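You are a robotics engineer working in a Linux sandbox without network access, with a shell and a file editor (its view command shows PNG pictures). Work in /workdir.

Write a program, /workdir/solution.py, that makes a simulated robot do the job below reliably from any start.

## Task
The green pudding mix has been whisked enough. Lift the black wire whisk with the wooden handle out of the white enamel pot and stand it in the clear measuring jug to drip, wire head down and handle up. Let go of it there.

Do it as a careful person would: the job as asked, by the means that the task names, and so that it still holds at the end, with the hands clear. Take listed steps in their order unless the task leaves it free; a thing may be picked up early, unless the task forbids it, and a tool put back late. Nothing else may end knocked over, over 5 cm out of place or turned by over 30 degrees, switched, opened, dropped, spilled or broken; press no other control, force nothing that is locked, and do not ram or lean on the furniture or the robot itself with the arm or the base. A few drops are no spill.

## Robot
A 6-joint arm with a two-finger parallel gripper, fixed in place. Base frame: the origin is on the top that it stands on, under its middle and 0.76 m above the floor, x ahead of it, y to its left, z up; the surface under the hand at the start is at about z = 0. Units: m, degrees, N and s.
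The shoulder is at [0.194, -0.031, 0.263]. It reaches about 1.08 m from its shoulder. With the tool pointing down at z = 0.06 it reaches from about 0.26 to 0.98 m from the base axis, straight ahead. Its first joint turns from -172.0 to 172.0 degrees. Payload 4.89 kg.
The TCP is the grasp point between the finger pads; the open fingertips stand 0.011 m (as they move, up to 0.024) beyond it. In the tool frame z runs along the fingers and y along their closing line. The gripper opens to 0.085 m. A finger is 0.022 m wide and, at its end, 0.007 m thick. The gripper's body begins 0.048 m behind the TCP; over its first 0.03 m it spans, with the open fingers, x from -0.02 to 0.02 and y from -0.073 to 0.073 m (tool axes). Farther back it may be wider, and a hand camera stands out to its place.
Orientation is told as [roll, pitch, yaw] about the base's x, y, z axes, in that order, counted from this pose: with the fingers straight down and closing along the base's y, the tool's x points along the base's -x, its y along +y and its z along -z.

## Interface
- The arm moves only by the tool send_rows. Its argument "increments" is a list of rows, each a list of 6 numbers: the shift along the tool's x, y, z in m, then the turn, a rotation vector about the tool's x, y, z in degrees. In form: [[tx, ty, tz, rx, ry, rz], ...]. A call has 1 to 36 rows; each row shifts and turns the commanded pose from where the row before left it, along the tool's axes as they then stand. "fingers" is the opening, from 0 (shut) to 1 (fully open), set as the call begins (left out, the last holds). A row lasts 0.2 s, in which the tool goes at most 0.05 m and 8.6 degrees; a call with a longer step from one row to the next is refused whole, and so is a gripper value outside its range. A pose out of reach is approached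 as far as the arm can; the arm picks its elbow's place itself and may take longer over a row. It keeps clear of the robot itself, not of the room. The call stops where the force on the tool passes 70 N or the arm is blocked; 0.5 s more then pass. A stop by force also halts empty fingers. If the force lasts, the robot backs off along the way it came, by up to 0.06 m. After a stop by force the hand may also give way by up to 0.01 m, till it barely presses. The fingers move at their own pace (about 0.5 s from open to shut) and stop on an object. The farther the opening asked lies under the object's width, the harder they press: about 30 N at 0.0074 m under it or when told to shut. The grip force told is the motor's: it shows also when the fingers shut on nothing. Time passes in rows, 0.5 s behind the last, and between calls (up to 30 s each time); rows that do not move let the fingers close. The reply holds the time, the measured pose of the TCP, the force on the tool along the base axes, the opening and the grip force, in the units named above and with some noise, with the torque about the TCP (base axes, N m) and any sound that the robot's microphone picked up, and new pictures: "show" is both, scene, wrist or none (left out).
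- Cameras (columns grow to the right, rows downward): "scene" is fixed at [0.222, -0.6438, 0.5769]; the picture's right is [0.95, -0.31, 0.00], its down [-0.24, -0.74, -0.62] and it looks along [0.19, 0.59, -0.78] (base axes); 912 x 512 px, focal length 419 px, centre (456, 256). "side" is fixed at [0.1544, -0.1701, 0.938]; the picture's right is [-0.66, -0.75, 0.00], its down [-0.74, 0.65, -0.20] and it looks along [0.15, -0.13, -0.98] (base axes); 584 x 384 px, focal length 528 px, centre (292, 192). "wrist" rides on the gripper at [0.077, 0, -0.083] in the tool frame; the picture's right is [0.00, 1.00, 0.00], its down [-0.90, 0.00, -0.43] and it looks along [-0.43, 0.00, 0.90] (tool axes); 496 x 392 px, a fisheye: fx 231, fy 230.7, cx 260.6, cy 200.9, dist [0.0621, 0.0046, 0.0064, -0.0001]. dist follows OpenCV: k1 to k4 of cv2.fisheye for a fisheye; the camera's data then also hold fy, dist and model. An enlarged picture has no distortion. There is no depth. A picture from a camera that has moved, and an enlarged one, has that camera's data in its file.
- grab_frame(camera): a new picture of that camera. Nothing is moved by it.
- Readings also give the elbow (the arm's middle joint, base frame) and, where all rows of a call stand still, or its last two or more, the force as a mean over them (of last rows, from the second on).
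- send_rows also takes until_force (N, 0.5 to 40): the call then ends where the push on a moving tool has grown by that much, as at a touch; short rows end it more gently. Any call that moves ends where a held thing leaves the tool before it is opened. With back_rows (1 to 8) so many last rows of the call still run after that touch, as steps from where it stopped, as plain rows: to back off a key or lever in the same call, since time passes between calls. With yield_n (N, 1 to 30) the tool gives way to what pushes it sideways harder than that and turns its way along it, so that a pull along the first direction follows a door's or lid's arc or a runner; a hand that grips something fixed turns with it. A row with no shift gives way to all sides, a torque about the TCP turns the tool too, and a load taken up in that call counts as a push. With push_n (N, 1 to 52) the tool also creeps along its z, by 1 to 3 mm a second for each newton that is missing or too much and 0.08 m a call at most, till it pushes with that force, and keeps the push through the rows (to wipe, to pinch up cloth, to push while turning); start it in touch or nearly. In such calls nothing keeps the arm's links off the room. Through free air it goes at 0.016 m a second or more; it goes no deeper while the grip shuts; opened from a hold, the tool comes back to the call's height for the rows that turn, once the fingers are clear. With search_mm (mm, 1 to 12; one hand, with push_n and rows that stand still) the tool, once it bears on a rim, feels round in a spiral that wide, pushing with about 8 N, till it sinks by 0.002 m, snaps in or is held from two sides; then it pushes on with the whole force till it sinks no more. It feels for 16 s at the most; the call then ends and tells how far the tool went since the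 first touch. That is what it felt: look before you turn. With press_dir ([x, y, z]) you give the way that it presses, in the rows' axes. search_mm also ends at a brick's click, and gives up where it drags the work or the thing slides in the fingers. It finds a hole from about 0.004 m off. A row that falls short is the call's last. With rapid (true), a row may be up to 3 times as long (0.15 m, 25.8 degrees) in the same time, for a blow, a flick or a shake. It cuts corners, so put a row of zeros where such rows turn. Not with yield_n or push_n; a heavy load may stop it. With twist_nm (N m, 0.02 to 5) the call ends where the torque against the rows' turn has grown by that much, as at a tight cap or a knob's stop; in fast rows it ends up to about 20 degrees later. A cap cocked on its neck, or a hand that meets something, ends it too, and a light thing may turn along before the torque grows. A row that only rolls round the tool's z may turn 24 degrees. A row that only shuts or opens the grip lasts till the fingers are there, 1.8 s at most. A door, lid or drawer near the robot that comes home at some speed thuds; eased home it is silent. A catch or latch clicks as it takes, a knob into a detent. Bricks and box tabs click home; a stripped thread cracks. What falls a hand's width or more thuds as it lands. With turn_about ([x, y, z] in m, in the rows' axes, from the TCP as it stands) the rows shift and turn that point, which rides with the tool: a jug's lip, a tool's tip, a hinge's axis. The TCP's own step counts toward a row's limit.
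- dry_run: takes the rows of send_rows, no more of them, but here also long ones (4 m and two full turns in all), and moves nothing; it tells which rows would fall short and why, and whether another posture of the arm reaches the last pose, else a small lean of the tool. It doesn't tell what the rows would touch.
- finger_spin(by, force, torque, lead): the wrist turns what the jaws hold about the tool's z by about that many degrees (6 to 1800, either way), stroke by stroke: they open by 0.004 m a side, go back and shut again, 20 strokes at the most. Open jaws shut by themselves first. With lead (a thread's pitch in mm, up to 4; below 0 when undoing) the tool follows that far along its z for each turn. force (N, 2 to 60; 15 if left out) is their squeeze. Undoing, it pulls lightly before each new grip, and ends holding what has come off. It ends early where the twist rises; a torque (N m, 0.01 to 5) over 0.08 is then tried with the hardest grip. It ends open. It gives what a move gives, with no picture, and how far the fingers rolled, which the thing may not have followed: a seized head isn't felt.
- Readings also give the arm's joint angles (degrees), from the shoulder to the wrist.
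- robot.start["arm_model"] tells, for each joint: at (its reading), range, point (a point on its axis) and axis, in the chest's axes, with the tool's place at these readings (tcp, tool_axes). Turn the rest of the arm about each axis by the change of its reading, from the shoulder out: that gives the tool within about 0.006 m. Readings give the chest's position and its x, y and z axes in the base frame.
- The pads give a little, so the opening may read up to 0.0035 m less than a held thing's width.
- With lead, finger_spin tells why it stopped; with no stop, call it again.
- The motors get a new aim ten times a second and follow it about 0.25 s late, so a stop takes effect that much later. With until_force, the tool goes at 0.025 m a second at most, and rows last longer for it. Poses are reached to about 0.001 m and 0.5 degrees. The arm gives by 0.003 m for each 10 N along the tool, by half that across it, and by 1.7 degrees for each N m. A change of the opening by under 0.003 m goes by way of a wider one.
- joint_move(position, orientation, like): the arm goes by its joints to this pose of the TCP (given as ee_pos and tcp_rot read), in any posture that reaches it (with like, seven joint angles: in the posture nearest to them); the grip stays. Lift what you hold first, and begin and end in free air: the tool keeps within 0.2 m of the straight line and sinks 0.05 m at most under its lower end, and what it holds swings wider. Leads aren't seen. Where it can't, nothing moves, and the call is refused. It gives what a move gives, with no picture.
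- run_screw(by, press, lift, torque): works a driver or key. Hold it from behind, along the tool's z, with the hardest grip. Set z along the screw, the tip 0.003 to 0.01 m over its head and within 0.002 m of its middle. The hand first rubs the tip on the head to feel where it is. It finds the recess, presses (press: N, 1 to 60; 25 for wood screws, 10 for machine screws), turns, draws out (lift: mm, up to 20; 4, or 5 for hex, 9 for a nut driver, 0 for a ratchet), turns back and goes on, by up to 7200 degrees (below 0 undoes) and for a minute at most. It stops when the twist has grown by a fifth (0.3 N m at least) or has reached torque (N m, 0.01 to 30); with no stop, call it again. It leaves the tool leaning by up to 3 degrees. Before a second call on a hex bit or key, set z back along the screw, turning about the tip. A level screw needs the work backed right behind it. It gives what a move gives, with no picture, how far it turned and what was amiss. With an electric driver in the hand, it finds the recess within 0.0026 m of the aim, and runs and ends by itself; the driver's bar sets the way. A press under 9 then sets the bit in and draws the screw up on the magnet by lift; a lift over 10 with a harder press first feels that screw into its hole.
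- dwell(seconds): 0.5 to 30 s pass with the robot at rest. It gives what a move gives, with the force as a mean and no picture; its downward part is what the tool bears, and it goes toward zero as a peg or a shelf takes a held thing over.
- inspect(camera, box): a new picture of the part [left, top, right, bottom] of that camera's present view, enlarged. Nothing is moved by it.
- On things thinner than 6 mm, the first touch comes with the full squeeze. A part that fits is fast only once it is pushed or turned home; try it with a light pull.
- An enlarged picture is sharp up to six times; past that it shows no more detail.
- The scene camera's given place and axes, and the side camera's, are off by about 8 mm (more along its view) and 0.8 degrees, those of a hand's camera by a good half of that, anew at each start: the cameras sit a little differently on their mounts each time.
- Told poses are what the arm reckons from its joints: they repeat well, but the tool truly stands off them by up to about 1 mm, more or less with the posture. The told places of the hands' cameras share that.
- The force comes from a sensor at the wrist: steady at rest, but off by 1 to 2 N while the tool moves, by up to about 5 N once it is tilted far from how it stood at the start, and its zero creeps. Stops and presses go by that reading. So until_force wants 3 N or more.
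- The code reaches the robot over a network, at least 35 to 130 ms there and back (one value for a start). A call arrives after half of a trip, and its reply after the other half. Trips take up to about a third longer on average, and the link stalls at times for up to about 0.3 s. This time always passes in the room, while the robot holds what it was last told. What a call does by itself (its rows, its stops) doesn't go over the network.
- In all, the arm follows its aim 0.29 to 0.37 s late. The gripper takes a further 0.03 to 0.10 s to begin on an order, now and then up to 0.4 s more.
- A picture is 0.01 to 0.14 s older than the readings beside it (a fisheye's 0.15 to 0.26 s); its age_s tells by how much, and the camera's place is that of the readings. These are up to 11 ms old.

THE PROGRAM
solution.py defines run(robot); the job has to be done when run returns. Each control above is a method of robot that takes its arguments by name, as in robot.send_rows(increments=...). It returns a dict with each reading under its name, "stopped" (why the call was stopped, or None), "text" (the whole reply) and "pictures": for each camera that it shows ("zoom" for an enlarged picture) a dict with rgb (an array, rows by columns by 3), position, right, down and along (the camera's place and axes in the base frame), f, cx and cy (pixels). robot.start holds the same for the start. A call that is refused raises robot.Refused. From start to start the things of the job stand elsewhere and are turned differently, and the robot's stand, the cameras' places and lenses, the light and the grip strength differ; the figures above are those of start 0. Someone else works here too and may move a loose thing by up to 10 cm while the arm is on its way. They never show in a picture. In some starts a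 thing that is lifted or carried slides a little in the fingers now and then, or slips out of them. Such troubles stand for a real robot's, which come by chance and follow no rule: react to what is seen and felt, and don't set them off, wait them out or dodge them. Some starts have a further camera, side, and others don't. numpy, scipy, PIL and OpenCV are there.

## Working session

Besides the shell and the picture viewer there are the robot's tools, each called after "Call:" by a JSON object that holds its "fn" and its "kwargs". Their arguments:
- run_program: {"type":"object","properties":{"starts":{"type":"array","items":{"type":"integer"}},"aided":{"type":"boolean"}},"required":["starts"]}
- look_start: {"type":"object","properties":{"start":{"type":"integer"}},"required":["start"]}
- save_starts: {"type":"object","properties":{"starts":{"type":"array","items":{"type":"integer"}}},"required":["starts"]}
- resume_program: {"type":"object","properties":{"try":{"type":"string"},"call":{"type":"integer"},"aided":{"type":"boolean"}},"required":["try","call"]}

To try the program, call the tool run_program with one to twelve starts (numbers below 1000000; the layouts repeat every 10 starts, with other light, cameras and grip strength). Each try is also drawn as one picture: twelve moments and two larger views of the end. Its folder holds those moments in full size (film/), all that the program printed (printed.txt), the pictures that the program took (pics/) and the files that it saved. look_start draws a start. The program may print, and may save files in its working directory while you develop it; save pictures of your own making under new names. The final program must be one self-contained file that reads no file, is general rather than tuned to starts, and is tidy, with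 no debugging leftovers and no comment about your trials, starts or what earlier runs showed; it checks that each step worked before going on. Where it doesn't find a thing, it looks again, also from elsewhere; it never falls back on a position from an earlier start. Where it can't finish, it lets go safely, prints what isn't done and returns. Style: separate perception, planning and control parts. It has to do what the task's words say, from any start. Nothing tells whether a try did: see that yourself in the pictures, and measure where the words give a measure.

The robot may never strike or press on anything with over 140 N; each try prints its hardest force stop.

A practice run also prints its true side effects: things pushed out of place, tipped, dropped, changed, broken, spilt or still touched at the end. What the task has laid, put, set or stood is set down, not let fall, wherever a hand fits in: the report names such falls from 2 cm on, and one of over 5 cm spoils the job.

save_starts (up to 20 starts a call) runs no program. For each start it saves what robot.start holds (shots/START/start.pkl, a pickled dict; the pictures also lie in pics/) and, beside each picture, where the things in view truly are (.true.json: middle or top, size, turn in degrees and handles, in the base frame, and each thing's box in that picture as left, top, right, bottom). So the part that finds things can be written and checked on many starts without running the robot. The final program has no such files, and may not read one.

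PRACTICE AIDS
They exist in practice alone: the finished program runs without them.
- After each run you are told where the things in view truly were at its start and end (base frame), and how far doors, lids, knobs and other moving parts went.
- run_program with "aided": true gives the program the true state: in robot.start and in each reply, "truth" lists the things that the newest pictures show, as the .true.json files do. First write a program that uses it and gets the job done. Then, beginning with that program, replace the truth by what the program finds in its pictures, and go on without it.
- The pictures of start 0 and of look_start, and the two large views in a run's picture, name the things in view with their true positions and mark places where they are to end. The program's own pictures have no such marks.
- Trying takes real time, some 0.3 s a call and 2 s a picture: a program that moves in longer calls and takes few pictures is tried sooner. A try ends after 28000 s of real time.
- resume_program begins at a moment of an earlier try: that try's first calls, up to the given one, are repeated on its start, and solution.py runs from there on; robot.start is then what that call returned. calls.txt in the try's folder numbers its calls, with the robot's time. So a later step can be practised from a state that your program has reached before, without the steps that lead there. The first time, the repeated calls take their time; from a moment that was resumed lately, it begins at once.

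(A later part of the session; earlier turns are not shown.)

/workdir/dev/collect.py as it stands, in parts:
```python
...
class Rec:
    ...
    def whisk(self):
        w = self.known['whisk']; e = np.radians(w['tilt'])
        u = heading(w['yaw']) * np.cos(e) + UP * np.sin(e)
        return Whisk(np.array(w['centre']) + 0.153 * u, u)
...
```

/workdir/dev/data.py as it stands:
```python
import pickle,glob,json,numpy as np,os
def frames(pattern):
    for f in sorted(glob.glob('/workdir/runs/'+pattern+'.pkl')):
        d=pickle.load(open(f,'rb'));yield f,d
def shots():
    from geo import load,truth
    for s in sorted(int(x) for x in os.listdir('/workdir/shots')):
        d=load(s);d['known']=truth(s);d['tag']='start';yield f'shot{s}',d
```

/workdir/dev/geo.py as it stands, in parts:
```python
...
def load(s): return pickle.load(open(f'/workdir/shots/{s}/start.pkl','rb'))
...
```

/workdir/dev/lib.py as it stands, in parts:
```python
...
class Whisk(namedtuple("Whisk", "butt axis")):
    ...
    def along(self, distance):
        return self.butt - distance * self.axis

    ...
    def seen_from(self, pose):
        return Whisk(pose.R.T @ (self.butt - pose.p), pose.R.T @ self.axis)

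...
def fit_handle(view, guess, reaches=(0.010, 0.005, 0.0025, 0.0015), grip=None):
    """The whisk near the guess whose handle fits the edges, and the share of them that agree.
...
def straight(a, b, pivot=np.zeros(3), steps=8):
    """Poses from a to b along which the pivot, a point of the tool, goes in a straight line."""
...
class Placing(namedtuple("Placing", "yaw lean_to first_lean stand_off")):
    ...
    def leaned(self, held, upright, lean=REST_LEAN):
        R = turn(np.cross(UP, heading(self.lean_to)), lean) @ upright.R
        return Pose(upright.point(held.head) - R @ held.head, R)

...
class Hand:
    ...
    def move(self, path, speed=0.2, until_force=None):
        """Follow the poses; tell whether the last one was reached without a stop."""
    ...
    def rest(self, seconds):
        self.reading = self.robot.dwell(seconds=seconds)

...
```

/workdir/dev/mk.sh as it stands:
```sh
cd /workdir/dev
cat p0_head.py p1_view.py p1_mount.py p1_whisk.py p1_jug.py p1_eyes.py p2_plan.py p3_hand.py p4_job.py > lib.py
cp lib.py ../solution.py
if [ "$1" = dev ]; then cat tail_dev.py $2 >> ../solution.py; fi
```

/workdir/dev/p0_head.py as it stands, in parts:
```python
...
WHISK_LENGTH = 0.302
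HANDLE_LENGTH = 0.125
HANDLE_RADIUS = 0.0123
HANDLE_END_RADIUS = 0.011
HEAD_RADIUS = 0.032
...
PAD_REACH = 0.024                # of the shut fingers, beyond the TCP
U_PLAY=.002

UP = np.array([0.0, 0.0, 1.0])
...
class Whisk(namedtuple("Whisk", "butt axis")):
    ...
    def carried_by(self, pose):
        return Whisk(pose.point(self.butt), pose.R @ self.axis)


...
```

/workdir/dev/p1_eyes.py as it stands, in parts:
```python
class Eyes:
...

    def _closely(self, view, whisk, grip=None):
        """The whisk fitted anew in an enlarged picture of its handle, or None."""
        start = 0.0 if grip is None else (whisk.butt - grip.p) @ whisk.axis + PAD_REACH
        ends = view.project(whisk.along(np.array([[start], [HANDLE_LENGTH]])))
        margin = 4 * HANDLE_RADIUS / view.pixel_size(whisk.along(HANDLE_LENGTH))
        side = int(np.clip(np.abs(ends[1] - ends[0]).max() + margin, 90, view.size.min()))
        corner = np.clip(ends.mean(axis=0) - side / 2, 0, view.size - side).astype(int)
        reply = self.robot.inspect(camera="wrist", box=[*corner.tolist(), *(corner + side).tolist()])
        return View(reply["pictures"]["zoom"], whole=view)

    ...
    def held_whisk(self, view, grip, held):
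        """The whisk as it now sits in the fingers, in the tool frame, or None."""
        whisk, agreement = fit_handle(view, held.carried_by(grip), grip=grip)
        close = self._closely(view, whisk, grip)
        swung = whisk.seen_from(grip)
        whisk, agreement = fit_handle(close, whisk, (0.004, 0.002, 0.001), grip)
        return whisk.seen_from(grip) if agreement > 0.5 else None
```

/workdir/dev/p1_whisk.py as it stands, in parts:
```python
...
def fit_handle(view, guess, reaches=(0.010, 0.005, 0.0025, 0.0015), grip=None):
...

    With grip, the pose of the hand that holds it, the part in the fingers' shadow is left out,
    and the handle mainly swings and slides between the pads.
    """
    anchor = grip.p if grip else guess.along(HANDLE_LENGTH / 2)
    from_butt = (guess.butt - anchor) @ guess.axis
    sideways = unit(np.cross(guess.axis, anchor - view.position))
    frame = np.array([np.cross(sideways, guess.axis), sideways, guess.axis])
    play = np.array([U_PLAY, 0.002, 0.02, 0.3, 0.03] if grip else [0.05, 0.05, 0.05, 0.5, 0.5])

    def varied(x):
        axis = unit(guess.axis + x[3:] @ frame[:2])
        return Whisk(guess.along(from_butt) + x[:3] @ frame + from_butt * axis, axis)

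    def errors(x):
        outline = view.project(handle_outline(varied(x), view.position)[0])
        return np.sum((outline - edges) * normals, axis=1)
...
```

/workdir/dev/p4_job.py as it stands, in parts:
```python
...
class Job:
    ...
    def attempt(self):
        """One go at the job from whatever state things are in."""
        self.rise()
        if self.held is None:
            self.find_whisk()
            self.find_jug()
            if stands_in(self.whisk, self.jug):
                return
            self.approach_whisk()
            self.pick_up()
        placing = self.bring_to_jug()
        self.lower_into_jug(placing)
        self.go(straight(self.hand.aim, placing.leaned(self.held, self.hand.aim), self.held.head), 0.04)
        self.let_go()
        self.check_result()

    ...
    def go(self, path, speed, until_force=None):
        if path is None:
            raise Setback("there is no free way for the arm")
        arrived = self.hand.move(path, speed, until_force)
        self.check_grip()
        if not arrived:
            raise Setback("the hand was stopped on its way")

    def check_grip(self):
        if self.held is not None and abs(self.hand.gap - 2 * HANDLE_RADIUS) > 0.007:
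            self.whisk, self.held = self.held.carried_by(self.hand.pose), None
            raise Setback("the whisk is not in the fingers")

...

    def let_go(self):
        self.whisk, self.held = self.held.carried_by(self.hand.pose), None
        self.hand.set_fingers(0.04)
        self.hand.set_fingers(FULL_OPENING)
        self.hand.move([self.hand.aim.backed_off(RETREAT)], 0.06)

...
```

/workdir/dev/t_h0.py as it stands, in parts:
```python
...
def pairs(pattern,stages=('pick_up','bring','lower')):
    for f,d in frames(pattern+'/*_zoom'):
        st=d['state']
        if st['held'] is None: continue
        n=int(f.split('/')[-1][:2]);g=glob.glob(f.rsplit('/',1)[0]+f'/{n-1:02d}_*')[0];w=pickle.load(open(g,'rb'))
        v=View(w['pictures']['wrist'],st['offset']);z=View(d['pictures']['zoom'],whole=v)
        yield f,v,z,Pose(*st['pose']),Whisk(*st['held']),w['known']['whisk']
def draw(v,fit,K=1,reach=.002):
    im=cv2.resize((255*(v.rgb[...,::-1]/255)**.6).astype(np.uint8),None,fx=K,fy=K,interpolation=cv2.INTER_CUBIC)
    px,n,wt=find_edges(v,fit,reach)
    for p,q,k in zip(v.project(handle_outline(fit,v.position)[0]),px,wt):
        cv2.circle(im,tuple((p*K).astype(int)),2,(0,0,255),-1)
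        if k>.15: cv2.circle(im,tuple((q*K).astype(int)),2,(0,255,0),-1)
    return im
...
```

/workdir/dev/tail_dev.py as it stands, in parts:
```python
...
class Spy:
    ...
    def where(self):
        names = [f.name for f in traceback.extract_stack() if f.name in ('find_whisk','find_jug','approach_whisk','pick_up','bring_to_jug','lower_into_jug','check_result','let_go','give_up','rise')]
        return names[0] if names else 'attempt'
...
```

```bash
cd /workdir/dev && cat t_h0.py t_h1.py t_cal3.py; ls ../runs; ls ../runs/006_start101 | head -80
```

```text
from lib import *
from data import *
import glob,sys
def pairs(pattern,stages=('pick_up','bring','lower')):
    for f,d in frames(pattern+'/*_zoom'):
        st=d['state']
        if st['held'] is None: continue
        n=int(f.split('/')[-1][:2]);g=glob.glob(f.rsplit('/',1)[0]+f'/{n-1:02d}_*')[0];w=pickle.load(open(g,'rb'))
        v=View(w['pictures']['wrist'],st['offset']);z=View(d['pictures']['zoom'],whole=v)
        yield f,v,z,Pose(*st['pose']),Whisk(*st['held']),w['known']['whisk']
def draw(v,fit,K=1,reach=.002):
    im=cv2.resize((255*(v.rgb[...,::-1]/255)**.6).astype(np.uint8),None,fx=K,fy=K,interpolation=cv2.INTER_CUBIC)
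    px,n,wt=find_edges(v,fit,reach)
    for p,q,k in zip(v.project(handle_outline(fit,v.position)[0]),px,wt):
        cv2.circle(im,tuple((p*K).astype(int)),2,(0,0,255),-1)
        if k>.15: cv2.circle(im,tuple((q*K).astype(int)),2,(0,255,0),-1)
    return im
if __name__=='__main__':
    ims=[]
    for f,v,z,P,h,t in list(pairs('006_start101'))[:6]:
        a=fit_handle(v,h.carried_by(P))[0];b,ag=fit_handle(z,a,(.004,.002,.001))
        ims.append(np.vstack([draw(v,a,2)[:,372:692],draw(z,b)[:,88:408]]))
    cv2.imwrite('/tmp/a.png',np.hstack(ims))
import lib
from t_h0 import *
np.set_printoptions(suppress=True,linewidth=190,precision=1)
D={s:list(pairs(f'006_start{s}')) for s in(100,101,104)}
for U in(.001,.002,.004):
  lib.U_PLAY=U
  for s,L in D.items():
    h0=L[0][4];out=[];h=h0
    for f,v,z,P,_,t in L[:7]:
        a,g1=fit_handle(v,h0.carried_by(P),grip=P);b,g2=fit_handle(z,a,(.004,.002,.001),P)
        tc=P.R.T@(np.array(t['centre'])-P.p);n=np.cross([0,1,0],-h0.axis)
        ea=a.seen_from(P).along(.149)-tc;eb=b.seen_from(P).along(.149)-tc
        out.append([1e3*(tc-h0.along(.149))@n,1e3*(tc-h0.along(.149))@h0.axis,1e3*ea@n,1e3*ea@h0.axis,1e3*eb@n,1e3*eb@h0.axis,1e3*eb[1],100*g2])
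    print(U,s,'true perp, true along, a perp, a along, b perp, b along, b y, ag');print(np.array(out).T)
import lib,glob
from lib import *
from data import *
from t_wood0 import truthw
np.set_printoptions(suppress=True,linewidth=170,precision=1)
D=[]
for f,d in frames('00[6-9]*/*_zoom'):
    st=d['state']
    if st['held'] is not None or 'check' in f: continue
    n=int(f.split('/')[-1][:2]);w=pickle.load(open(glob.glob(f.rsplit('/',1)[0]+f'/{n-1:02d}_*')[0],'rb'))
    t=w['known']['whisk']
    if t['tilt']!=25: continue
    v=View(w['pictures']['wrist'],st['offset']);D.append((d['tag'][:4],v,View(d['pictures']['zoom'],whole=v),truthw(t)))
for L,r in((.124,.0121),(.124,.0124),(.126,.0124),(.128,.0124),(.126,.0126),(.128,.0126),(.13,.0126)):
    lib.HANDLE_LENGTH=L;lib.HANDLE_RADIUS=r;lib.HANDLE_END_RADIUS=r-.0015
    E={}
    for t,v,z,w in D:
        fit,ag=fit_handle(z,fit_handle(v,w)[0],(.004,.002,.001));side=unit(np.cross(UP,w.axis));e=fit.along(.04)-w.along(.04)
        E.setdefault(t,[]).append([1e3*e@w.axis,1e3*e@side,1e3*e@np.cross(w.axis,side),fit.elevation-25.1,100*ag])
    print(L,r,*[f'{t} {np.mean(e,0)}±{np.std(e,0)[[0,2,3]]}' for t,e in E.items()])
002_start6
003_start3
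004_start20
004_start21
004_start24
004_start27
004_start29
004_start38
006_start100
006_start101
006_start104
00_start.pkl
01_find_whisk_wrist.pkl
02_find_whisk_scene.pkl
03_find_whisk_side.pkl
04_find_whisk_wrist.pkl
05_find_whisk_zoom.pkl
06_find_jug_wrist.pkl
07_find_jug_scene.pkl
08_find_jug_side.pkl
09_find_jug_wrist.pkl
10_approach_whisk_wrist.pkl
11_approach_whisk_zoom.pkl
12_approach_whisk_wrist.pkl
13_approach_whisk_scene.pkl
14_approach_whisk_side.pkl
15_pick_up_wrist.pkl
16_pick_up_zoom.pkl
17_pick_up_wrist.pkl
18_pick_up_zoom.pkl
19_bring_to_jug_wrist.pkl
20_bring_to_jug_zoom.pkl
21_lower_into_jug_wrist.pkl
22_lower_into_jug_zoom.pkl
23_lower_into_jug_scene.pkl
24_lower_into_jug_side.pkl
25_lower_into_jug_wrist.pkl
26_lower_into_jug_zoom.pkl
27_lower_into_jug_wrist.pkl
28_lower_into_jug_zoom.pkl
29_lower_into_jug_scene.pkl
30_lower_into_jug_side.pkl
31_bring_to_jug_wrist.pkl
32_bring_to_jug_zoom.pkl
33_bring_to_jug_wrist.pkl
34_bring_to_jug_zoom.pkl
35_lower_into_jug_wrist.pkl
36_lower_into_jug_zoom.pkl
37_lower_into_jug_scene.pkl
38_lower_into_jug_side.pkl
39_lower_into_jug_wrist.pkl
40_lower_into_jug_zoom.pkl
41_lower_into_jug_wrist.pkl
42_lower_into_jug_zoom.pkl
43_lower_into_jug_scene.pkl
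44_lower_into_jug_side.pkl
45_bring_to_jug_wrist.pkl
46_bring_to_jug_zoom.pkl
47_lower_into_jug_wrist.pkl
48_lower_into_jug_zoom.pkl
49_lower_into_jug_scene.pkl
50_lower_into_jug_side.pkl
51_lower_into_jug_wrist.pkl
52_lower_into_jug_zoom.pkl
53_lower_into_jug_wrist.pkl
54_lower_into_jug_zoom.pkl
55_lower_into_jug_scene.pkl
56_lower_into_jug_side.pkl
57_bring_to_jug_wrist.pkl
58_bring_to_jug_zoom.pkl
59_lower_into_jug_wrist.pkl
60_lower_into_jug_zoom.pkl
61_lower_into_jug_scene.pkl
62_lower_into_jug_side.pkl
63_lower_into_jug_wrist.pkl
64_lower_into_jug_zoom.pkl
65_lower_into_jug_wrist.pkl
66_lower_into_jug_zoom.pkl
67_lower_into_jug_scene.pkl
68_lower_into_jug_side.pkl
69_bring_to_jug_wrist.pkl
70_bring_to_jug_zoom.pkl
71_lower_into_jug_wrist.pkl
72_lower_into_jug_zoom.pkl
73_lower_into_jug_scene.pkl
74_lower_into_jug_side.pkl
75_lower_into_jug_wrist.pkl
76_lower_into_jug_zoom.pkl
77_lower_into_jug_scene.pkl
78_lower_into_jug_side.pkl
79_lower_into_jug_wrist.pkl
```

```bash
cd /workdir/dev && sh mk.sh dev && cat data.py && grep -n "def truthw" -A12 t_wood0.py; cat > t_h2.py <<'E'
from t_h0 import *
ims=[]
for s in (100,101,104):
    L=list(pairs(f'006_start{s}'))
    row=[]
    for f,v,z,P,h,t in L[:2]:
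        a=fit_handle(v,h.carried_by(P),grip=P)[0];b,ag=fit_handle(z,a,(.004,.002,.001),P)
        row.append(draw(z,b))
    ims.append(np.vstack(row))
cv2.imwrite('/tmp/a.png',np.hstack(ims))
E
python3 t_h2.py; cat ../runs/006_start100/dev.log | cut -c1-230
```

```text
import pickle,glob,json,numpy as np,os
def frames(pattern):
    for f in sorted(glob.glob('/workdir/runs/'+pattern+'.pkl')):
        d=pickle.load(open(f,'rb'));yield f,d
def shots():
    from geo import load,truth
    for s in sorted(int(x) for x in os.listdir('/workdir/shots')):
        d=load(s);d['known']=truth(s);d['tag']='start';yield f'shot{s}',d
8:def truthw(w):
9-    e=np.radians(w['tilt']);u=heading(w['yaw'])*np.cos(e)+UP*np.sin(e)
10-    return Whisk(np.array(w['centre'])+.149*u,u)
11-rows=[]
12-def one(name,d,cam):
13-    v=View(d['pictures'][cam]);w=truthw(d['known']['whisk']);a,b,m=chroma(v)
14-    P=np.array([w.along(t) for t in np.linspace(.02,.1,12)]);uv=v.project(P)
15-    best=None
16-    for du in range(-14,15):
17-      for dv in range(-14,15):
18-        q=np.round(uv+[du,dv]).astype(int)
19-        if (q<2).any() or (q>=v.size-2).any(): continue
20-        c=np.mean([np.hypot(a[q[:,1]+j,q[:,0]+i]-.15,(b[q[:,1]+j,q[:,0]+i]+.55)/2) for i,j in((2,0),(-2,0),(0,2),(0,-2))])
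  move rise 6 t 1.9 [0.2346, -0.3651, 0.3199] F [-0.3, -0.2, 0.0] gap 0.0851  
01 mount_offset 0.2s [3.3, 0.6, 4.2]
03 sight_whisk 0.4s ('elev 25.0', [-1.4, -2.7, 0.6], ([0.326, -0.075, 0.083], -112.0, 25))
  move find_whisk 14 t 6.5 [0.3216, -0.1773, 0.3369] F [-0.4, 0.2, 0.0] gap 0.0851  
04 mount_offset 0.4s [3.3, 0.6, 4.2]
05 resting_whisk 0.3s ('elev 26.1', [1.6, 2.2, 1.3], ([0.326, -0.075, 0.083], -112.0, 25))
06 mount_offset 0.4s [3.3, 0.6, 4.2]
08 sight_jug 2.6s ([0.24, -0.437], [-2.2, 0.0])
  move find_jug 12 t 14.2 [0.2246, -0.4923, 0.3373] F [0.1, 0.1, -0.3] gap 0.0851  
09 locate_jug 0.1s ([0.242, -0.436], [0.3, 0.5])
  move approach_whisk 6 t 16.4 [0.2248, -0.4921, 0.3374] F [0.0, 0.1, -0.1] gap 0.0851  
  move approach_whisk 14 t 19.9 [0.2668, -0.2194, 0.2057] F [-0.1, 2.0, -0.6] gap 0.0851  
11 resting_whisk 0.3s ('elev 26.0', [1.3, 1.4, -1.9], ([0.326, -0.075, 0.083], -112.0, 25))
12 locate_jug 0.1s None
14 sight_jug 0.2s ([0.239, -0.438], [-3.2, -1.0])
  move pick_up 6 t 23.1 [0.2712, -0.2097, 0.1874] F [0.2, 1.8, -0.6] gap 0.0851  
  move pick_up 14 t 26.6 [0.2874, -0.1696, 0.1316] F [-0.2, 1.7, -1.1] gap 0.0851  
16 resting_whisk 0.4s ('elev 25.1', [1.3, 2.2, -1.7], ([0.326, -0.075, 0.083], -112.0, 25))
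  move pick_up 3 t 29.1 [0.2874, -0.1696, 0.1317] F [-0.3, 1.8, -0.8] gap 0.0244  
  move pick_up 20 t 33.8 [0.3494, -0.0859, 0.4515] F [-0.5, 0.3, -1.1] gap 0.0244  
18 held_whisk 0.3s ([-17.3, -0.3, -30.3], 'slant 26.7', 'tip', [120.0, 1.5, 243.2], ('elev 63.2', [0.4, 1.0, -4.9]))
18 plan_placing 0.2s Placing(yaw=-150, lean_to=-150, first_lean=np.float64(26.658716326651838), stand_off=array([0.0191013 , 0.10832885, 0.        ]))
  move bring_to_jug 16 t 38.5 [0.179, -0.3767, 0.4342] F [-0.2, 0.6, -0.8] gap 0.0244  
20 held_whisk 0.3s ([-26.5, -0.6, -16.0], 'slant 30.9', 'tip', [130.8, 3.9, 246.4], ('elev 59.3', [1.4, -0.8, -14.2]))
20 locate_jug 0.1s ([0.241, -0.436], [-1.2, 1.0])
  move lower_into_jug 13 t 42.3 [0.2538, -0.4288, 0.4538] F [-0.9, -1.1, 0.7] gap 0.0244  
22 held_whisk 0.2s ([-19.2, 0.2, -28.3], 'slant 27.4', 'tip', [121.9, 0.9, 243.2], ('elev 86.5', [-2.4, -1.0, -4.8]))
22 locate_jug 0.1s ([0.239, -0.437], [-2.7, -0.5])
  move lower_into_jug 6 t 44.7 [0.2441, -0.4336, 0.4474] F [-0.6, -1.7, 0.8] gap 0.0244  
  move lower_into_jug 26 t 50.6 [0.2436, -0.4343, 0.3218] F [-0.4, -1.2, 1.0] gap 0.0244  
24 held_whisk 0.2s ([-19.5, -0.1, -28.5], 'slant 27.7', 'tip', [123.0, 0.5, 242.3], ('elev 89.7', [-1.4, -1.5, -4.9]))
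24 locate_jug 0.1s ([0.241, -0.435], [-0.7, 1.5])
  move lower_into_jug 5 t 52.8 [0.2435, -0.4345, 0.3015] F [-0.3, -1.0, 0.8] gap 0.0244  
  move lower_into_jug 19 t 56.5 [0.2439, -0.4347, 0.2698] F [-0.6, -1.2, 2.7] gap 0.0244 stopped in row 16: the force on the tool changed by as much as was asked; the commanded pose now lies on the row's line, as far along as the 
26 held_whisk 0.2s ([-27.1, -1.7, -26.4], 'slant 32.4', 'tip', [136.6, 4.2, 232.1], ('elev 85.1', [2.3, 0.6, -2.7]))
26 locate_jug 0.1s ([0.241, -0.435], [-0.7, 1.5])
  move lower_into_jug 6 t 59.0 [0.2439, -0.4345, 0.2713] F [-0.6, -0.8, 0.8] gap 0.0244  
  move attempt 14 t 62.5 [0.1925, -0.4642, 0.2616] F [-1.3, -0.6, 2.6] gap 0.0244  
  move let_go 3 t 64.2 [0.1925, -0.4639, 0.2606] F [-0.3, -0.3, 1.0] gap 0.04  
  move let_go 3 t 65.9 [0.1924, -0.4638, 0.2606] F [-0.4, -0.3, 0.9] gap 0.0851  
  move let_go 13 t 69.2 [0.2123, -0.4528, 0.3688] F [-0.3, -0.6, 0.5] gap 0.0851  
27 locate_jug 0.1s ([0.241, -0.435], [-1.7, 1.5])
28 resting_whisk 0.2s ('elev 62.4', [1.1, 0.6, -1.5], ([0.21, -0.458, 0.14], -147.0, 63))
PRINT Done: the whisk stands in the jug, head down, and the hand is clear.
```

View /tmp/a.png

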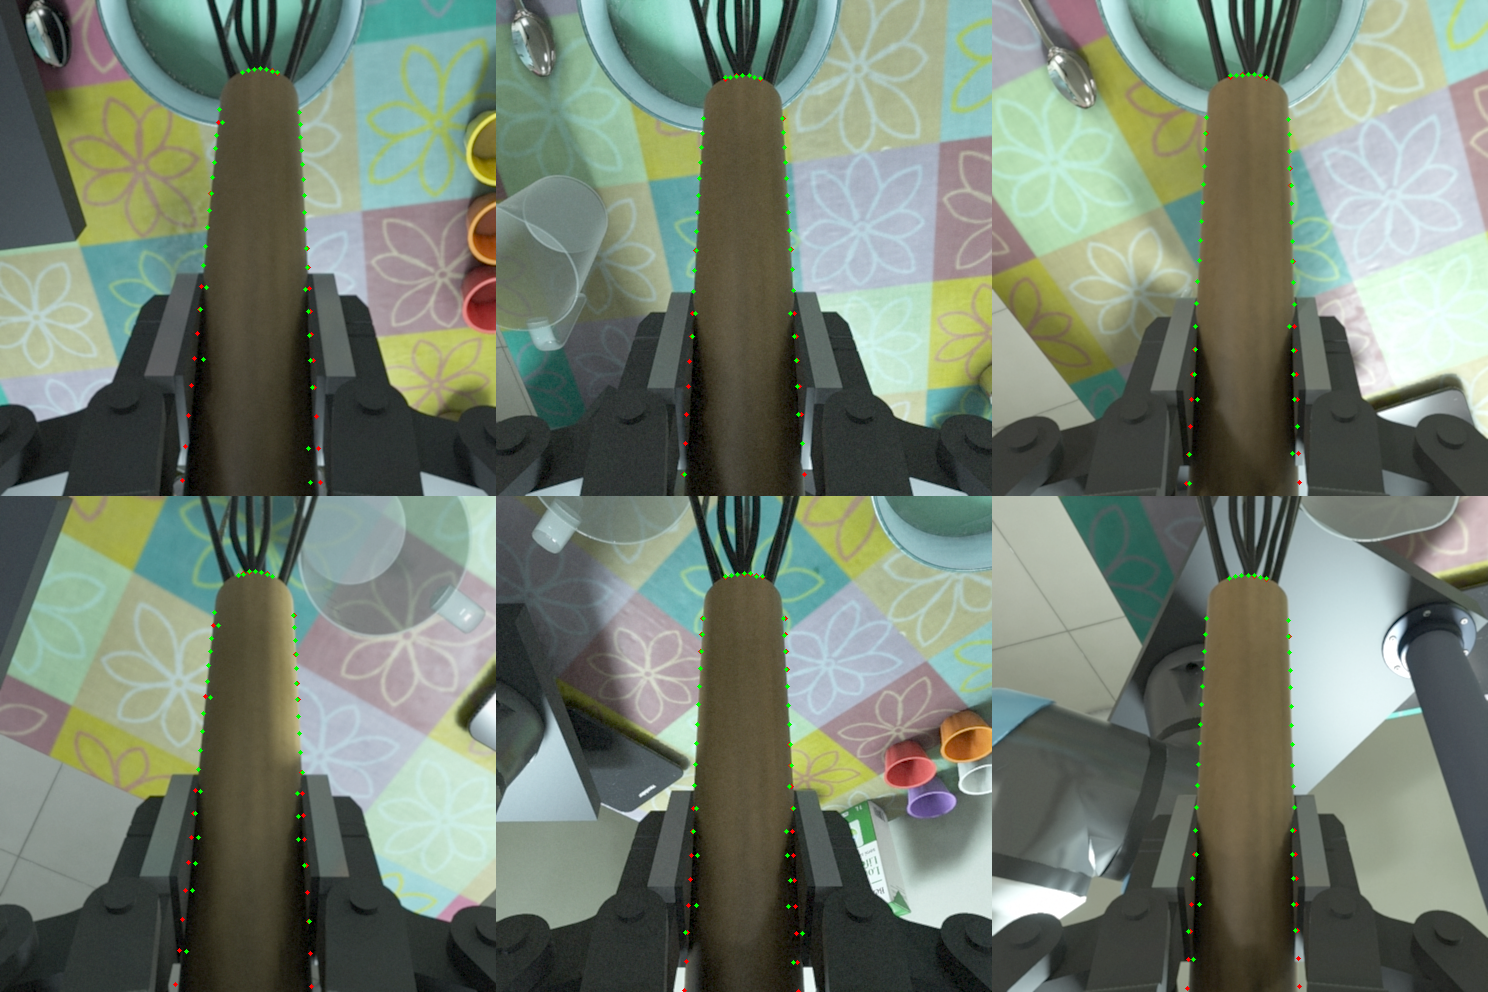

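```bash
cd /workdir/dev && cat > t_h3.py <<'E'
import lib
from t_h0 import *
np.set_printoptions(suppress=True,linewidth=190,precision=1)
D={s:list(pairs(f'006_start{s}'))[:6] for s in(100,101,104)}
for r,re,Ln in((.0123,.011,.125),(.012,.011,.125),(.0119,.011,.125),(.012,.0105,.125),(.012,.011,.127),(.0118,.0105,.125)):
  lib.HANDLE_RADIUS=r;lib.HANDLE_END_RADIUS=re;lib.HANDLE_LENGTH=Ln
  res=[]
  for s,L in D.items():
    h0=L[0][4];out=[];h=h0
    for f,v,z,P,_,t in L:
        a,g1=fit_handle(v,h0.carried_by(P),grip=P);b,g2=fit_handle(z,a,(.004,.002,.001),P)
        tc=P.R.T@(np.array(t['centre'])-P.p);n=np.cross([0,1,0],-h0.axis)
        eb=b.seen_from(P).along(.149)-tc
        out.append([1e3*eb@n,1e3*eb@h0.axis,b.elevation-t['tilt']])
    res.append(f'{np.mean(out,0)}±{np.std(out,0)}')
  print(r,re,Ln,*res)
for s,L in D.items():
    print(s,[ (t['tilt'],t['size']) for *_,t in L][:3], L[0][1].position, pickle.load(open(L[0][0],'rb'))['state']['offset'])
E
python3 t_h3.py; python3 t_cal3.py
```

```text
0.0123 0.011 0.125 [-6.7 -3.5 -3. ]±[0.8 0.6 5.1] [ -4.7  -3.3 -10.1]±[ 1.5  0.7 13.6] [-5.5 -2.3 -1.5]±[0.8 0.7 4. ]
0.012 0.011 0.125 [-1.8  1.5 -2.4]±[0.8 0.6 3.7] [  0.    0.6 -10.2]±[ 2.3  0.9 12. ] [-0.9  1.  -1.4]±[0.7 0.6 2.4]
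0.0119 0.011 0.125 [-0.3  3.1 -2.3]±[0.8 0.7 3.2] [  1.5   1.8 -10.2]±[ 2.1  0.8 11.6] [ 0.7  2.1 -1.6]±[0.5 0.5 1.8]
0.012 0.0105 0.125 [-1.8  0.9 -2.5]±[0.8 0.6 3.7] [ -0.1  -0.1 -10.1]±[ 2.   0.8 12.1] [-0.9  0.6 -1.4]±[0.7 0.7 2.4]
0.012 0.011 0.127 [-1.8  3.5 -2.4]±[0.8 0.7 3.6] [ -0.1   2.5 -10.2]±[ 2.1  0.8 12.1] [-1.1  3.  -1.4]±[0.6 0.6 2.5]
0.0118 0.0105 0.125 [ 1.4  4.  -2.2]±[0.7 0.6 2.8] [  3.2   2.6 -10.1]±[ 2.2  0.7 10.9] [ 2.3  2.8 -1.7]±[0.6 0.6 1.1]
100 [(63, [0.306, 0.063, 0.061]), (63, [0.306, 0.063, 0.061]), (94, [0.306, 0.063, 0.061])] [ 0.4 -0.   0.5] [0. 0. 0.]
101 [(53, [0.306, 0.063, 0.061]), (75, [0.306, 0.063, 0.061]), (98, [0.306, 0.063, 0.061])] [0.6 0.3 0.5] [-0.  0.  0.]
104 [(48, [0.306, 0.063, 0.061]), (68, [0.306, 0.063, 0.061]), (91, [0.306, 0.063, 0.061])] [ 0.2 -0.6  0.5] [ 0. -0. -0.]
0.124 0.0121 find [ 0.1 -1.   5.1  3.  96.9]±[2.6 0.4 3.9] appr [ 1.1 -1.3  1.4  0.4 92. ]±[0.5 0.2 0.3] pick [-2.1 -0.9 -0.4  1.7 90.7]±[2.8 0.1 2.1]
0.124 0.0124 find [-0.1 -1.1 -1.9 -2.6 96.3]±[2.7 0.6 4.5] appr [-0.1 -1.1 -2.3 -1.6 90.1]±[0.5 0.3 0.9] pick [-1.9 -0.8 -3.  -0.3 90.7]±[2.5 0.3 1.8]
0.126 0.0124 find [-0.2 -1.1 -1.6  1.4 96.9]±[2.7 0.7 4. ] appr [-0.2 -1.1 -2.6 -0.2 92. ]±[0.4 0.2 0.4] pick [-1.7 -0.8 -3.1  1.  90.1]±[2.5 0.2 2. ]
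0.128 0.0124 find [-0.5 -1.1 -2.2  4.3 98.1]±[2.5 0.5 3.7] appr [-0.2 -1.1 -2.7  1.  92. ]±[0.3 0.1 0.2] pick [-1.6 -0.8 -3.   2.3 88.9]±[2.6 0.2 2.2]
0.126 0.0126 find [-0.4 -1.2 -6.7 -2.6 96.3]±[2.7 0.5 4.5] appr [-1.  -1.  -5.1 -1.5 90.7]±[0.7 0.5 0.9] pick [-1.6 -0.7 -4.7 -0.2 91.4]±[2.3 0.4 1.7]
0.128 0.0126 find [-0.5 -1.1 -6.4  1.4 96.9]±[2.8 0.6 4. ] appr [-1.1 -1.  -5.3 -0.3 92. ]±[0.6 0.5 0.5] pick [-1.5 -0.7 -4.8  1.1 90.1]±[2.2 0.3 1.9]
0.13 0.0126 find [-0.8 -1.2 -6.9  4.3 98.8]±[2.6 0.5 3.7] appr [-1.1 -0.9 -5.4  1.  92. ]±[0.6 0.4 0.2] pick [-1.3 -0.7 -4.9  2.2 88.3]±[2.4 0.4 2.2]
```

```bash
cd /workdir/dev && python3 - <<'E'
import re
def sub(f,a,b):
    s=open(f).read(); assert a in s,(f,a); open(f,'w').write(s.replace(a,b))
sub('p0_head.py','HANDLE_LENGTH = 0.125\nHANDLE_RADIUS = 0.0123\nHANDLE_END_RADIUS = 0.011','HANDLE_LENGTH = 0.124\nHANDLE_RADIUS = 0.012\nHANDLE_END_RADIUS = 0.0105')
sub('p0_head.py','U_PLAY=.002\n','')
sub('p1_whisk.py','[U_PLAY, 0.002,','[0.002, 0.002,')
sub('p1_eyes.py','        swung = whisk.seen_from(grip)\n','')
sub('p1_eyes.py','''    def _closely(self, view, whisk, grip=None):
        """The whisk fitted anew in an enlarged picture of its handle, or None."""''','''    def _enlarged(self, view, whisk, grip=None):
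        """An enlarged view of the handle, or of its part beyond the fingers."""''')
s=open('p1_eyes.py').read().replace('_closely','_enlarged');open('p1_eyes.py','w').write(s)
sub('p4_job.py','''        self.go(straight(self.hand.aim, placing.leaned(self.held, self.hand.aim), self.held.head), 0.04)
        self.let_go()''','''        self.lean(placing)
        self.let_go()''')
sub('p4_job.py','''    def let_go(self):''','''    def lean(self, placing):
        """Tilt the whisk about its head towards the rim, where it will come to rest."""
        here = self.hand.aim
        self.hand.move(straight(here, placing.leaned(self.held, here), self.held.head), 0.025, until_force=4.0)
        self.check_grip()

    def let_go(self):''')
sub('tail_dev.py',"'check_result','let_go'","'check_result','lean','let_go'")
E
sh mk.sh dev
```

```text
(no output)
```

Call:
{"fn": "run_program", "kwargs": {"starts": [101,102,103,105,106,107,108,109], "aided": true}}

```text
start 101: the program ran to its end; ended at 76 s after 48 calls; force stops 0; side effects: none; picture: runs/007_start101/film.png
truly, at the start (base frame, m): whisk middle [0.532, 0.245, 0.083], turned -157.0 degrees; jug top [0.281, 0.285, 0.004], turned -135.0 degrees; measuring jug middle [0.27, 0.275, 0.073], turned -135.0 degrees; spoon middle [0.475, 0.444, 0.009], turned -132.0 degrees; enamel pot middle [0.588, 0.295, 0.046], turned -135.0 degrees
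truly, at the end (base frame, m): whisk middle [0.286, 0.257, 0.141], turned -90.0 degrees; jug top [0.283, 0.297, 0.004], turned -133.0 degrees; measuring jug middle [0.273, 0.286, 0.073], turned -133.0 degrees; spoon middle [0.475, 0.444, 0.009], turned -132.0 degrees
Done: the whisk stands in the jug, head down, and the hand is clear.

start 102: the program ran to its end; ended at 74 s after 46 calls; force stops 0; side effects: none; picture: runs/007_start102/film.png
truly, at the start (base frame, m): whisk middle [0.517, 0.261, 0.083], turned -157.0 degrees; jug top [0.265, 0.301, 0.004], turned -135.0 degrees; enamel pot middle [0.572, 0.311, 0.046], turned -135.0 degrees; measuring jug middle [0.255, 0.29, 0.073], turned -135.0 degrees; yellow pudding cup middle [0.758, -0.051, 0.023], turned -135.0 degrees; orange pudding cup middle [0.694, -0.12, 0.023], turned -118.0 degrees; lid middle [0.859, 0.011, 0.087], turned -123.0 degrees; red pudding cup middle [0.625, -0.184, 0.023], turned -101.0 degrees; spoon middle [0.46, 0.46, 0.009], turned -132.0 degrees
truly, at the end (base frame, m): whisk middle [0.266, 0.262, 0.14], turned -89.0 degrees; jug top [0.265, 0.301, 0.004], turned -135.0 degrees; measuring jug middle [0.255, 0.291, 0.073], turned -135.0 degrees; spoon middle [0.46, 0.46, 0.009], turned -132.0 degrees
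Done: the whisk stands in the jug, head down, and the hand is clear.

start 103: the program ran to its end; ended at 67 s after 46 calls; force stops 0; side effects: none; picture: runs/007_start103/film.png
truly, at the start (base frame, m): whisk middle [0.448, 0.013, 0.083], turned -67.0 degrees; jug top [0.577, -0.215, 0.004], turned -131.0 degrees; kitchen scale tare button middle [0.668, -0.449, 0.019], slid to -0.0 (shut 0.0, open 0.002); measuring jug middle [0.567, -0.226, 0.073], turned -131.0 degrees; kitchen scale middle [0.69, -0.35, 0.009], turned -45.0 degrees
truly, at the end (base frame, m): whisk middle [0.581, -0.24, 0.14], turned -86.0 degrees; jug top [0.579, -0.201, 0.004], turned -128.0 degrees; measuring jug middle [0.57, -0.213, 0.073], turned -128.0 degrees; lid middle [0.849, -0.205, 0.194], turned -70.0 degrees; kitchen scale middle [0.69, -0.35, 0.009], turned -45.0 degrees; coconut milk bottle middle [0.849, -0.205, 0.099], turned -70.0 degrees; kitchen scale tare button middle [0.668, -0.449, 0.019], slid to -0.0 (shut 0.0, open 0.002); dial middle [0.817, -0.06, 0.048], turned to 0.0 degrees (shut 0.0, open 355.0)
truly, parts that move: kitchen scale tare button slides from 0 (shut) to 2 (open) mm: -0 at the start, -0 to -0 on the way, -0 at the end; dial turns from 0 (shut) to 355 (open) degrees: 0 at the start, 0 to 0 on the way, 0 at the end
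Done: the whisk stands in the jug, head down, and the hand is clear.

start 105: the program ran to its end; ended at 77 s after 49 calls; force stops 0; side effects: none; picture: runs/007_start105/film.png
truly, at the start (base frame, m): whisk middle [0.234, -0.695, 0.083], turned 113.0 degrees; jug top [0.129, -0.337, 0.004], turned -130.0 degrees; lid middle [0.011, -0.859, 0.087], turned 147.0 degrees; agar box flap middle [-0.068, -0.931, 0.092], turned to 110.0 degrees (shut 0.0, open 150.0); yellow pudding cup middle [-0.051, -0.758, 0.023], turned 135.0 degrees; pandan essence bottle middle [0.011, -0.859, 0.045], turned 147.0 degrees; blue pudding cup middle [-0.139, -0.817, 0.023], turned -174.0 degrees; orange pudding cup middle [-0.12, -0.694, 0.023], turned 152.0 degrees; empty agar box middle [-0.053, -0.916, 0.038], turned 135.0 degrees; white pudding cup middle [-0.202, -0.748, 0.023], turned -157.0 degrees; lid middle [0.011, -0.979, 0.064], turned 135.0 degrees; red pudding cup middle [-0.184, -0.625, 0.023], turned 169.0 degrees; agar box flap middle [0.138, -0.937, 0.075], turned to -0.0 degrees (shut 0.0, open 150.0); salt jar middle [0.011, -0.979, 0.034], turned 135.0 degrees; purple pudding cup middle [-0.272, -0.684, 0.023], turned -140.0 degrees; lid middle [-0.364, -0.583, 0.201], turned 135.0 degrees
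truly, at the end (base frame, m): whisk middle [0.09, -0.34, 0.141], turned 178.0 degrees; jug top [0.13, -0.337, 0.004], turned -130.0 degrees; measuring jug middle [0.12, -0.348, 0.073], turned -130.0 degrees
truly, parts that move: agar box flap turns from 0 (shut) to 150 (open) degrees: 110 at the start, 110 to 110 on the way, 110 at the end; agar box flap turns from 0 (shut) to 150 (open) degrees: -0 at the start, -0 to -0 on the way, -0 at the end; agar box flap turns from 0 (shut) to 150 (open) degrees: -0 at the start, -0 to -0 on the way, -0 at the end
Done: the whisk stands in the jug, head down, and the hand is clear.

start 106: the program ran to its end; ended at 81 s after 61 calls; force stops 0; side effects: none; picture: runs/007_start106/film.png
truly, at the start (base frame, m): whisk middle [0.672, 0.211, 0.083], turned -157.0 degrees; jug top [0.43, 0.007, 0.004], turned 145.0 degrees; measuring jug middle [0.418, 0.015, 0.073], turned 145.0 degrees; spoon middle [0.614, 0.41, 0.009], turned -132.0 degrees
truly, at the end (base frame, m): whisk middle [0.401, -0.004, 0.14], turned -162.0 degrees; jug top [0.438, 0.007, 0.004], turned 145.0 degrees; measuring jug middle [0.426, 0.015, 0.073], turned 145.0 degrees; lid middle [0.29, -0.353, 0.194], turned -160.0 degrees; lid middle [0.583, -0.364, 0.201], turned -135.0 degrees; red pudding cup middle [0.625, -0.184, 0.023], turned -101.0 degrees
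truly, parts that move: agar box flap turns from 0 (shut) to 150 (open) degrees: -0 at the start, -0 to -0 on the way, -0 at the end; dial turns from 0 (shut) to 355 (open) degrees: 0 at the start, 0 to 0 on the way, 0 at the end; agar box flap turns from 0 (shut) to 150 (open) degrees: -0 at the start, -0 to -0 on the way, -0 at the end; agar box flap turns from 0 (shut) to 150 (open) degrees: 110 at the start, 110 to 110 on the way, 110 at the end
Setback: the hand was stopped on its way.
Done: the whisk stands in the jug, head down, and the hand is clear.

start 107: the program ran to its end; ended at 80 s after 51 calls; force stops 0; side effects: none; picture: runs/007_start107/film.png
truly, at the start (base frame, m): whisk middle [0.219, -0.559, 0.083], turned 113.0 degrees; jug top [0.141, -0.285, 0.004], turned -131.0 degrees; orange pudding cup middle [-0.12, -0.694, 0.023], turned 152.0 degrees; lid middle [0.011, -0.859, 0.087], turned 147.0 degrees; yellow pudding cup middle [-0.051, -0.758, 0.023], turned 135.0 degrees; red pudding cup middle [-0.184, -0.625, 0.023], turned 169.0 degrees; pandan essence bottle middle [0.011, -0.859, 0.045], turned 147.0 degrees; lid middle [-0.364, -0.583, 0.201], turned 135.0 degrees; white pudding cup middle [-0.202, -0.748, 0.023], turned -157.0 degrees; blue pudding cup middle [-0.139, -0.817, 0.023], turned -174.0 degrees; agar box flap middle [-0.068, -0.931, 0.092], turned to 110.0 degrees (shut 0.0, open 150.0); enamel pot middle [0.268, -0.615, 0.046], turned 135.0 degrees; purple pudding cup middle [-0.272, -0.684, 0.023], turned -140.0 degrees; empty agar box middle [-0.053, -0.916, 0.038], turned 135.0 degrees; long life milk carton middle [-0.364, -0.583, 0.102], turned 135.0 degrees; agar box flap middle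 [0.138, -0.937, 0.075], turned to -0.0 degrees (shut 0.0, open 150.0)
truly, at the end (base frame, m): whisk middle [0.113, -0.265, 0.136], turned 144.0 degrees; jug top [0.144, -0.288, 0.004], turned -130.0 degrees; measuring jug middle [0.135, -0.299, 0.073], turned -130.0 degrees
truly, parts that move: agar box flap turns from 0 (shut) to 150 (open) degrees: 110 at the start, 110 to 110 on the way, 110 at the end; agar box flap turns from 0 (shut) to 150 (open) degrees: -0 at the start, -0 to -0 on the way, -0 at the end
Done: the whisk stands in the jug, head down, and the hand is clear.

start 108: the program ran to its end; ended at 72 s after 46 calls; force stops 0; side effects: none; picture: runs/007_start108/film.png
truly, at the start (base frame, m): whisk middle [0.499, 0.279, 0.083], turned -157.0 degrees; jug top [0.296, 0.133, 0.004], turned -126.0 degrees; measuring jug middle [0.287, 0.121, 0.073], turned -126.0 degrees; enamel pot middle [0.554, 0.328, 0.046], turned -135.0 degrees; spoon middle [0.442, 0.477, 0.009], turned -132.0 degrees; orange pudding cup middle [0.694, -0.12, 0.023], turned -118.0 degrees; yellow pudding cup middle [0.758, -0.051, 0.023], turned -135.0 degrees; red pudding cup middle [0.625, -0.184, 0.023], turned -101.0 degrees; lid middle [0.859, 0.011, 0.087], turned -123.0 degrees
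truly, at the end (base frame, m): whisk middle [0.275, 0.102, 0.138], turned -126.0 degrees; jug top [0.297, 0.134, 0.004], turned -127.0 degrees; measuring jug middle [0.288, 0.122, 0.073], turned -127.0 degrees
Done: the whisk stands in the jug, head down, and the hand is clear.

start 109: the program ran to its end; ended at 206 s after 128 calls; force stops 0; side effects: jug was pushed out of place; picture: runs/007_start109/film.png
truly, at the start (base frame, m): whisk middle [0.15, 0.383, 0.083], turned -22.0 degrees; jug top [0.52, 0.192, 0.004], turned -119.0 degrees; enamel pot middle [0.076, 0.387, 0.046], turned 0.0 degrees; lid middle [0.085, 0.6, 0.087], turned 12.0 degrees; agar box flap middle [-0.06, 0.565, 0.075], turned to -0.0 degrees (shut 0.0, open 150.0); pandan essence bottle middle [0.085, 0.6, 0.045], turned 12.0 degrees; box of agar powder middle [-0.06, 0.568, 0.038], turned 0.0 degrees; lid middle [-0.11, 0.665, 0.119], turned 0.0 degrees; yellow pudding cup middle [0.2, 0.572, 0.023], turned 0.0 degrees; lid middle [0.0, 0.685, 0.064], turned 0.0 degrees; agar box flap middle [0.09, 0.706, 0.092], turned to 110.0 degrees (shut 0.0, open 150.0); empty agar box middle [0.09, 0.685, 0.038], turned 0.0 degrees; salt jar middle [0.0, 0.685, 0.034], turned 0.0 degrees; sugar jar middle [-0.11, 0.665, 0.062], turned 0.0 degrees; spoon middle [0.05, 0.202, 0.009], turned 3.0 degrees; banana slice middle [-0.224, 0.468, 0.008], turned -174.0 degrees
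truly, at the end (base frame, m): whisk middle [0.173, 0.372, 0.094], turned -27.0 degrees; jug top [0.365, 0.346, 0.004], turned -64.0 degrees; measuring jug middle [0.372, 0.333, 0.073], turned -64.0 degrees; enamel pot middle [0.076, 0.387, 0.046], turned 0.0 degrees; orange pudding cup middle [0.294, 0.576, 0.023], turned 17.0 degrees; yellow pudding cup middle [0.2, 0.572, 0.023], turned 0.0 degrees; lid middle [0.085, 0.6, 0.087], turned 12.0 degrees; red pudding cup middle [0.388, 0.572, 0.023], turned 34.0 degrees; spoon middle [0.05, 0.202, 0.009], turned 3.0 degrees; pandan essence bottle middle [0.085, 0.6, 0.045], turned 12.0 degrees
truly, parts that move: agar box flap turns from 0 (shut) to 150 (open) degrees: -0 at the start, -0 to -0 on the way, -0 at the end; agar box flap turns from 0 (shut) to 150 (open) degrees: 110 at the start, 110 to 110 on the way, 110 at the end; kitchen scale tare button slides from 0 (shut) to 2 (open) mm: -0 at the start, -0 to -0 on the way, -0 at the end; dial turns from 0 (shut) to 355 (open) degrees: 0 at the start, 0 to 0 on the way, 0 at the end; agar box flap turns from 0 (shut) to 150 (open) degrees: -0 at the start, -0 to -0 on the way, -0 at the end
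Setback: the whisk did not come to rest on the floor of the jug.
Setback: the hand was stopped on its way.
Setback: the jug has been moved.
Setback: the hand was stopped on its way.
Setback: the jug has been moved.
Setback: the jug has been moved.
Setback: the jug has been moved.
Setback: the hand was stopped on its way.
Not done: the whisk has not been stood in the jug.
```

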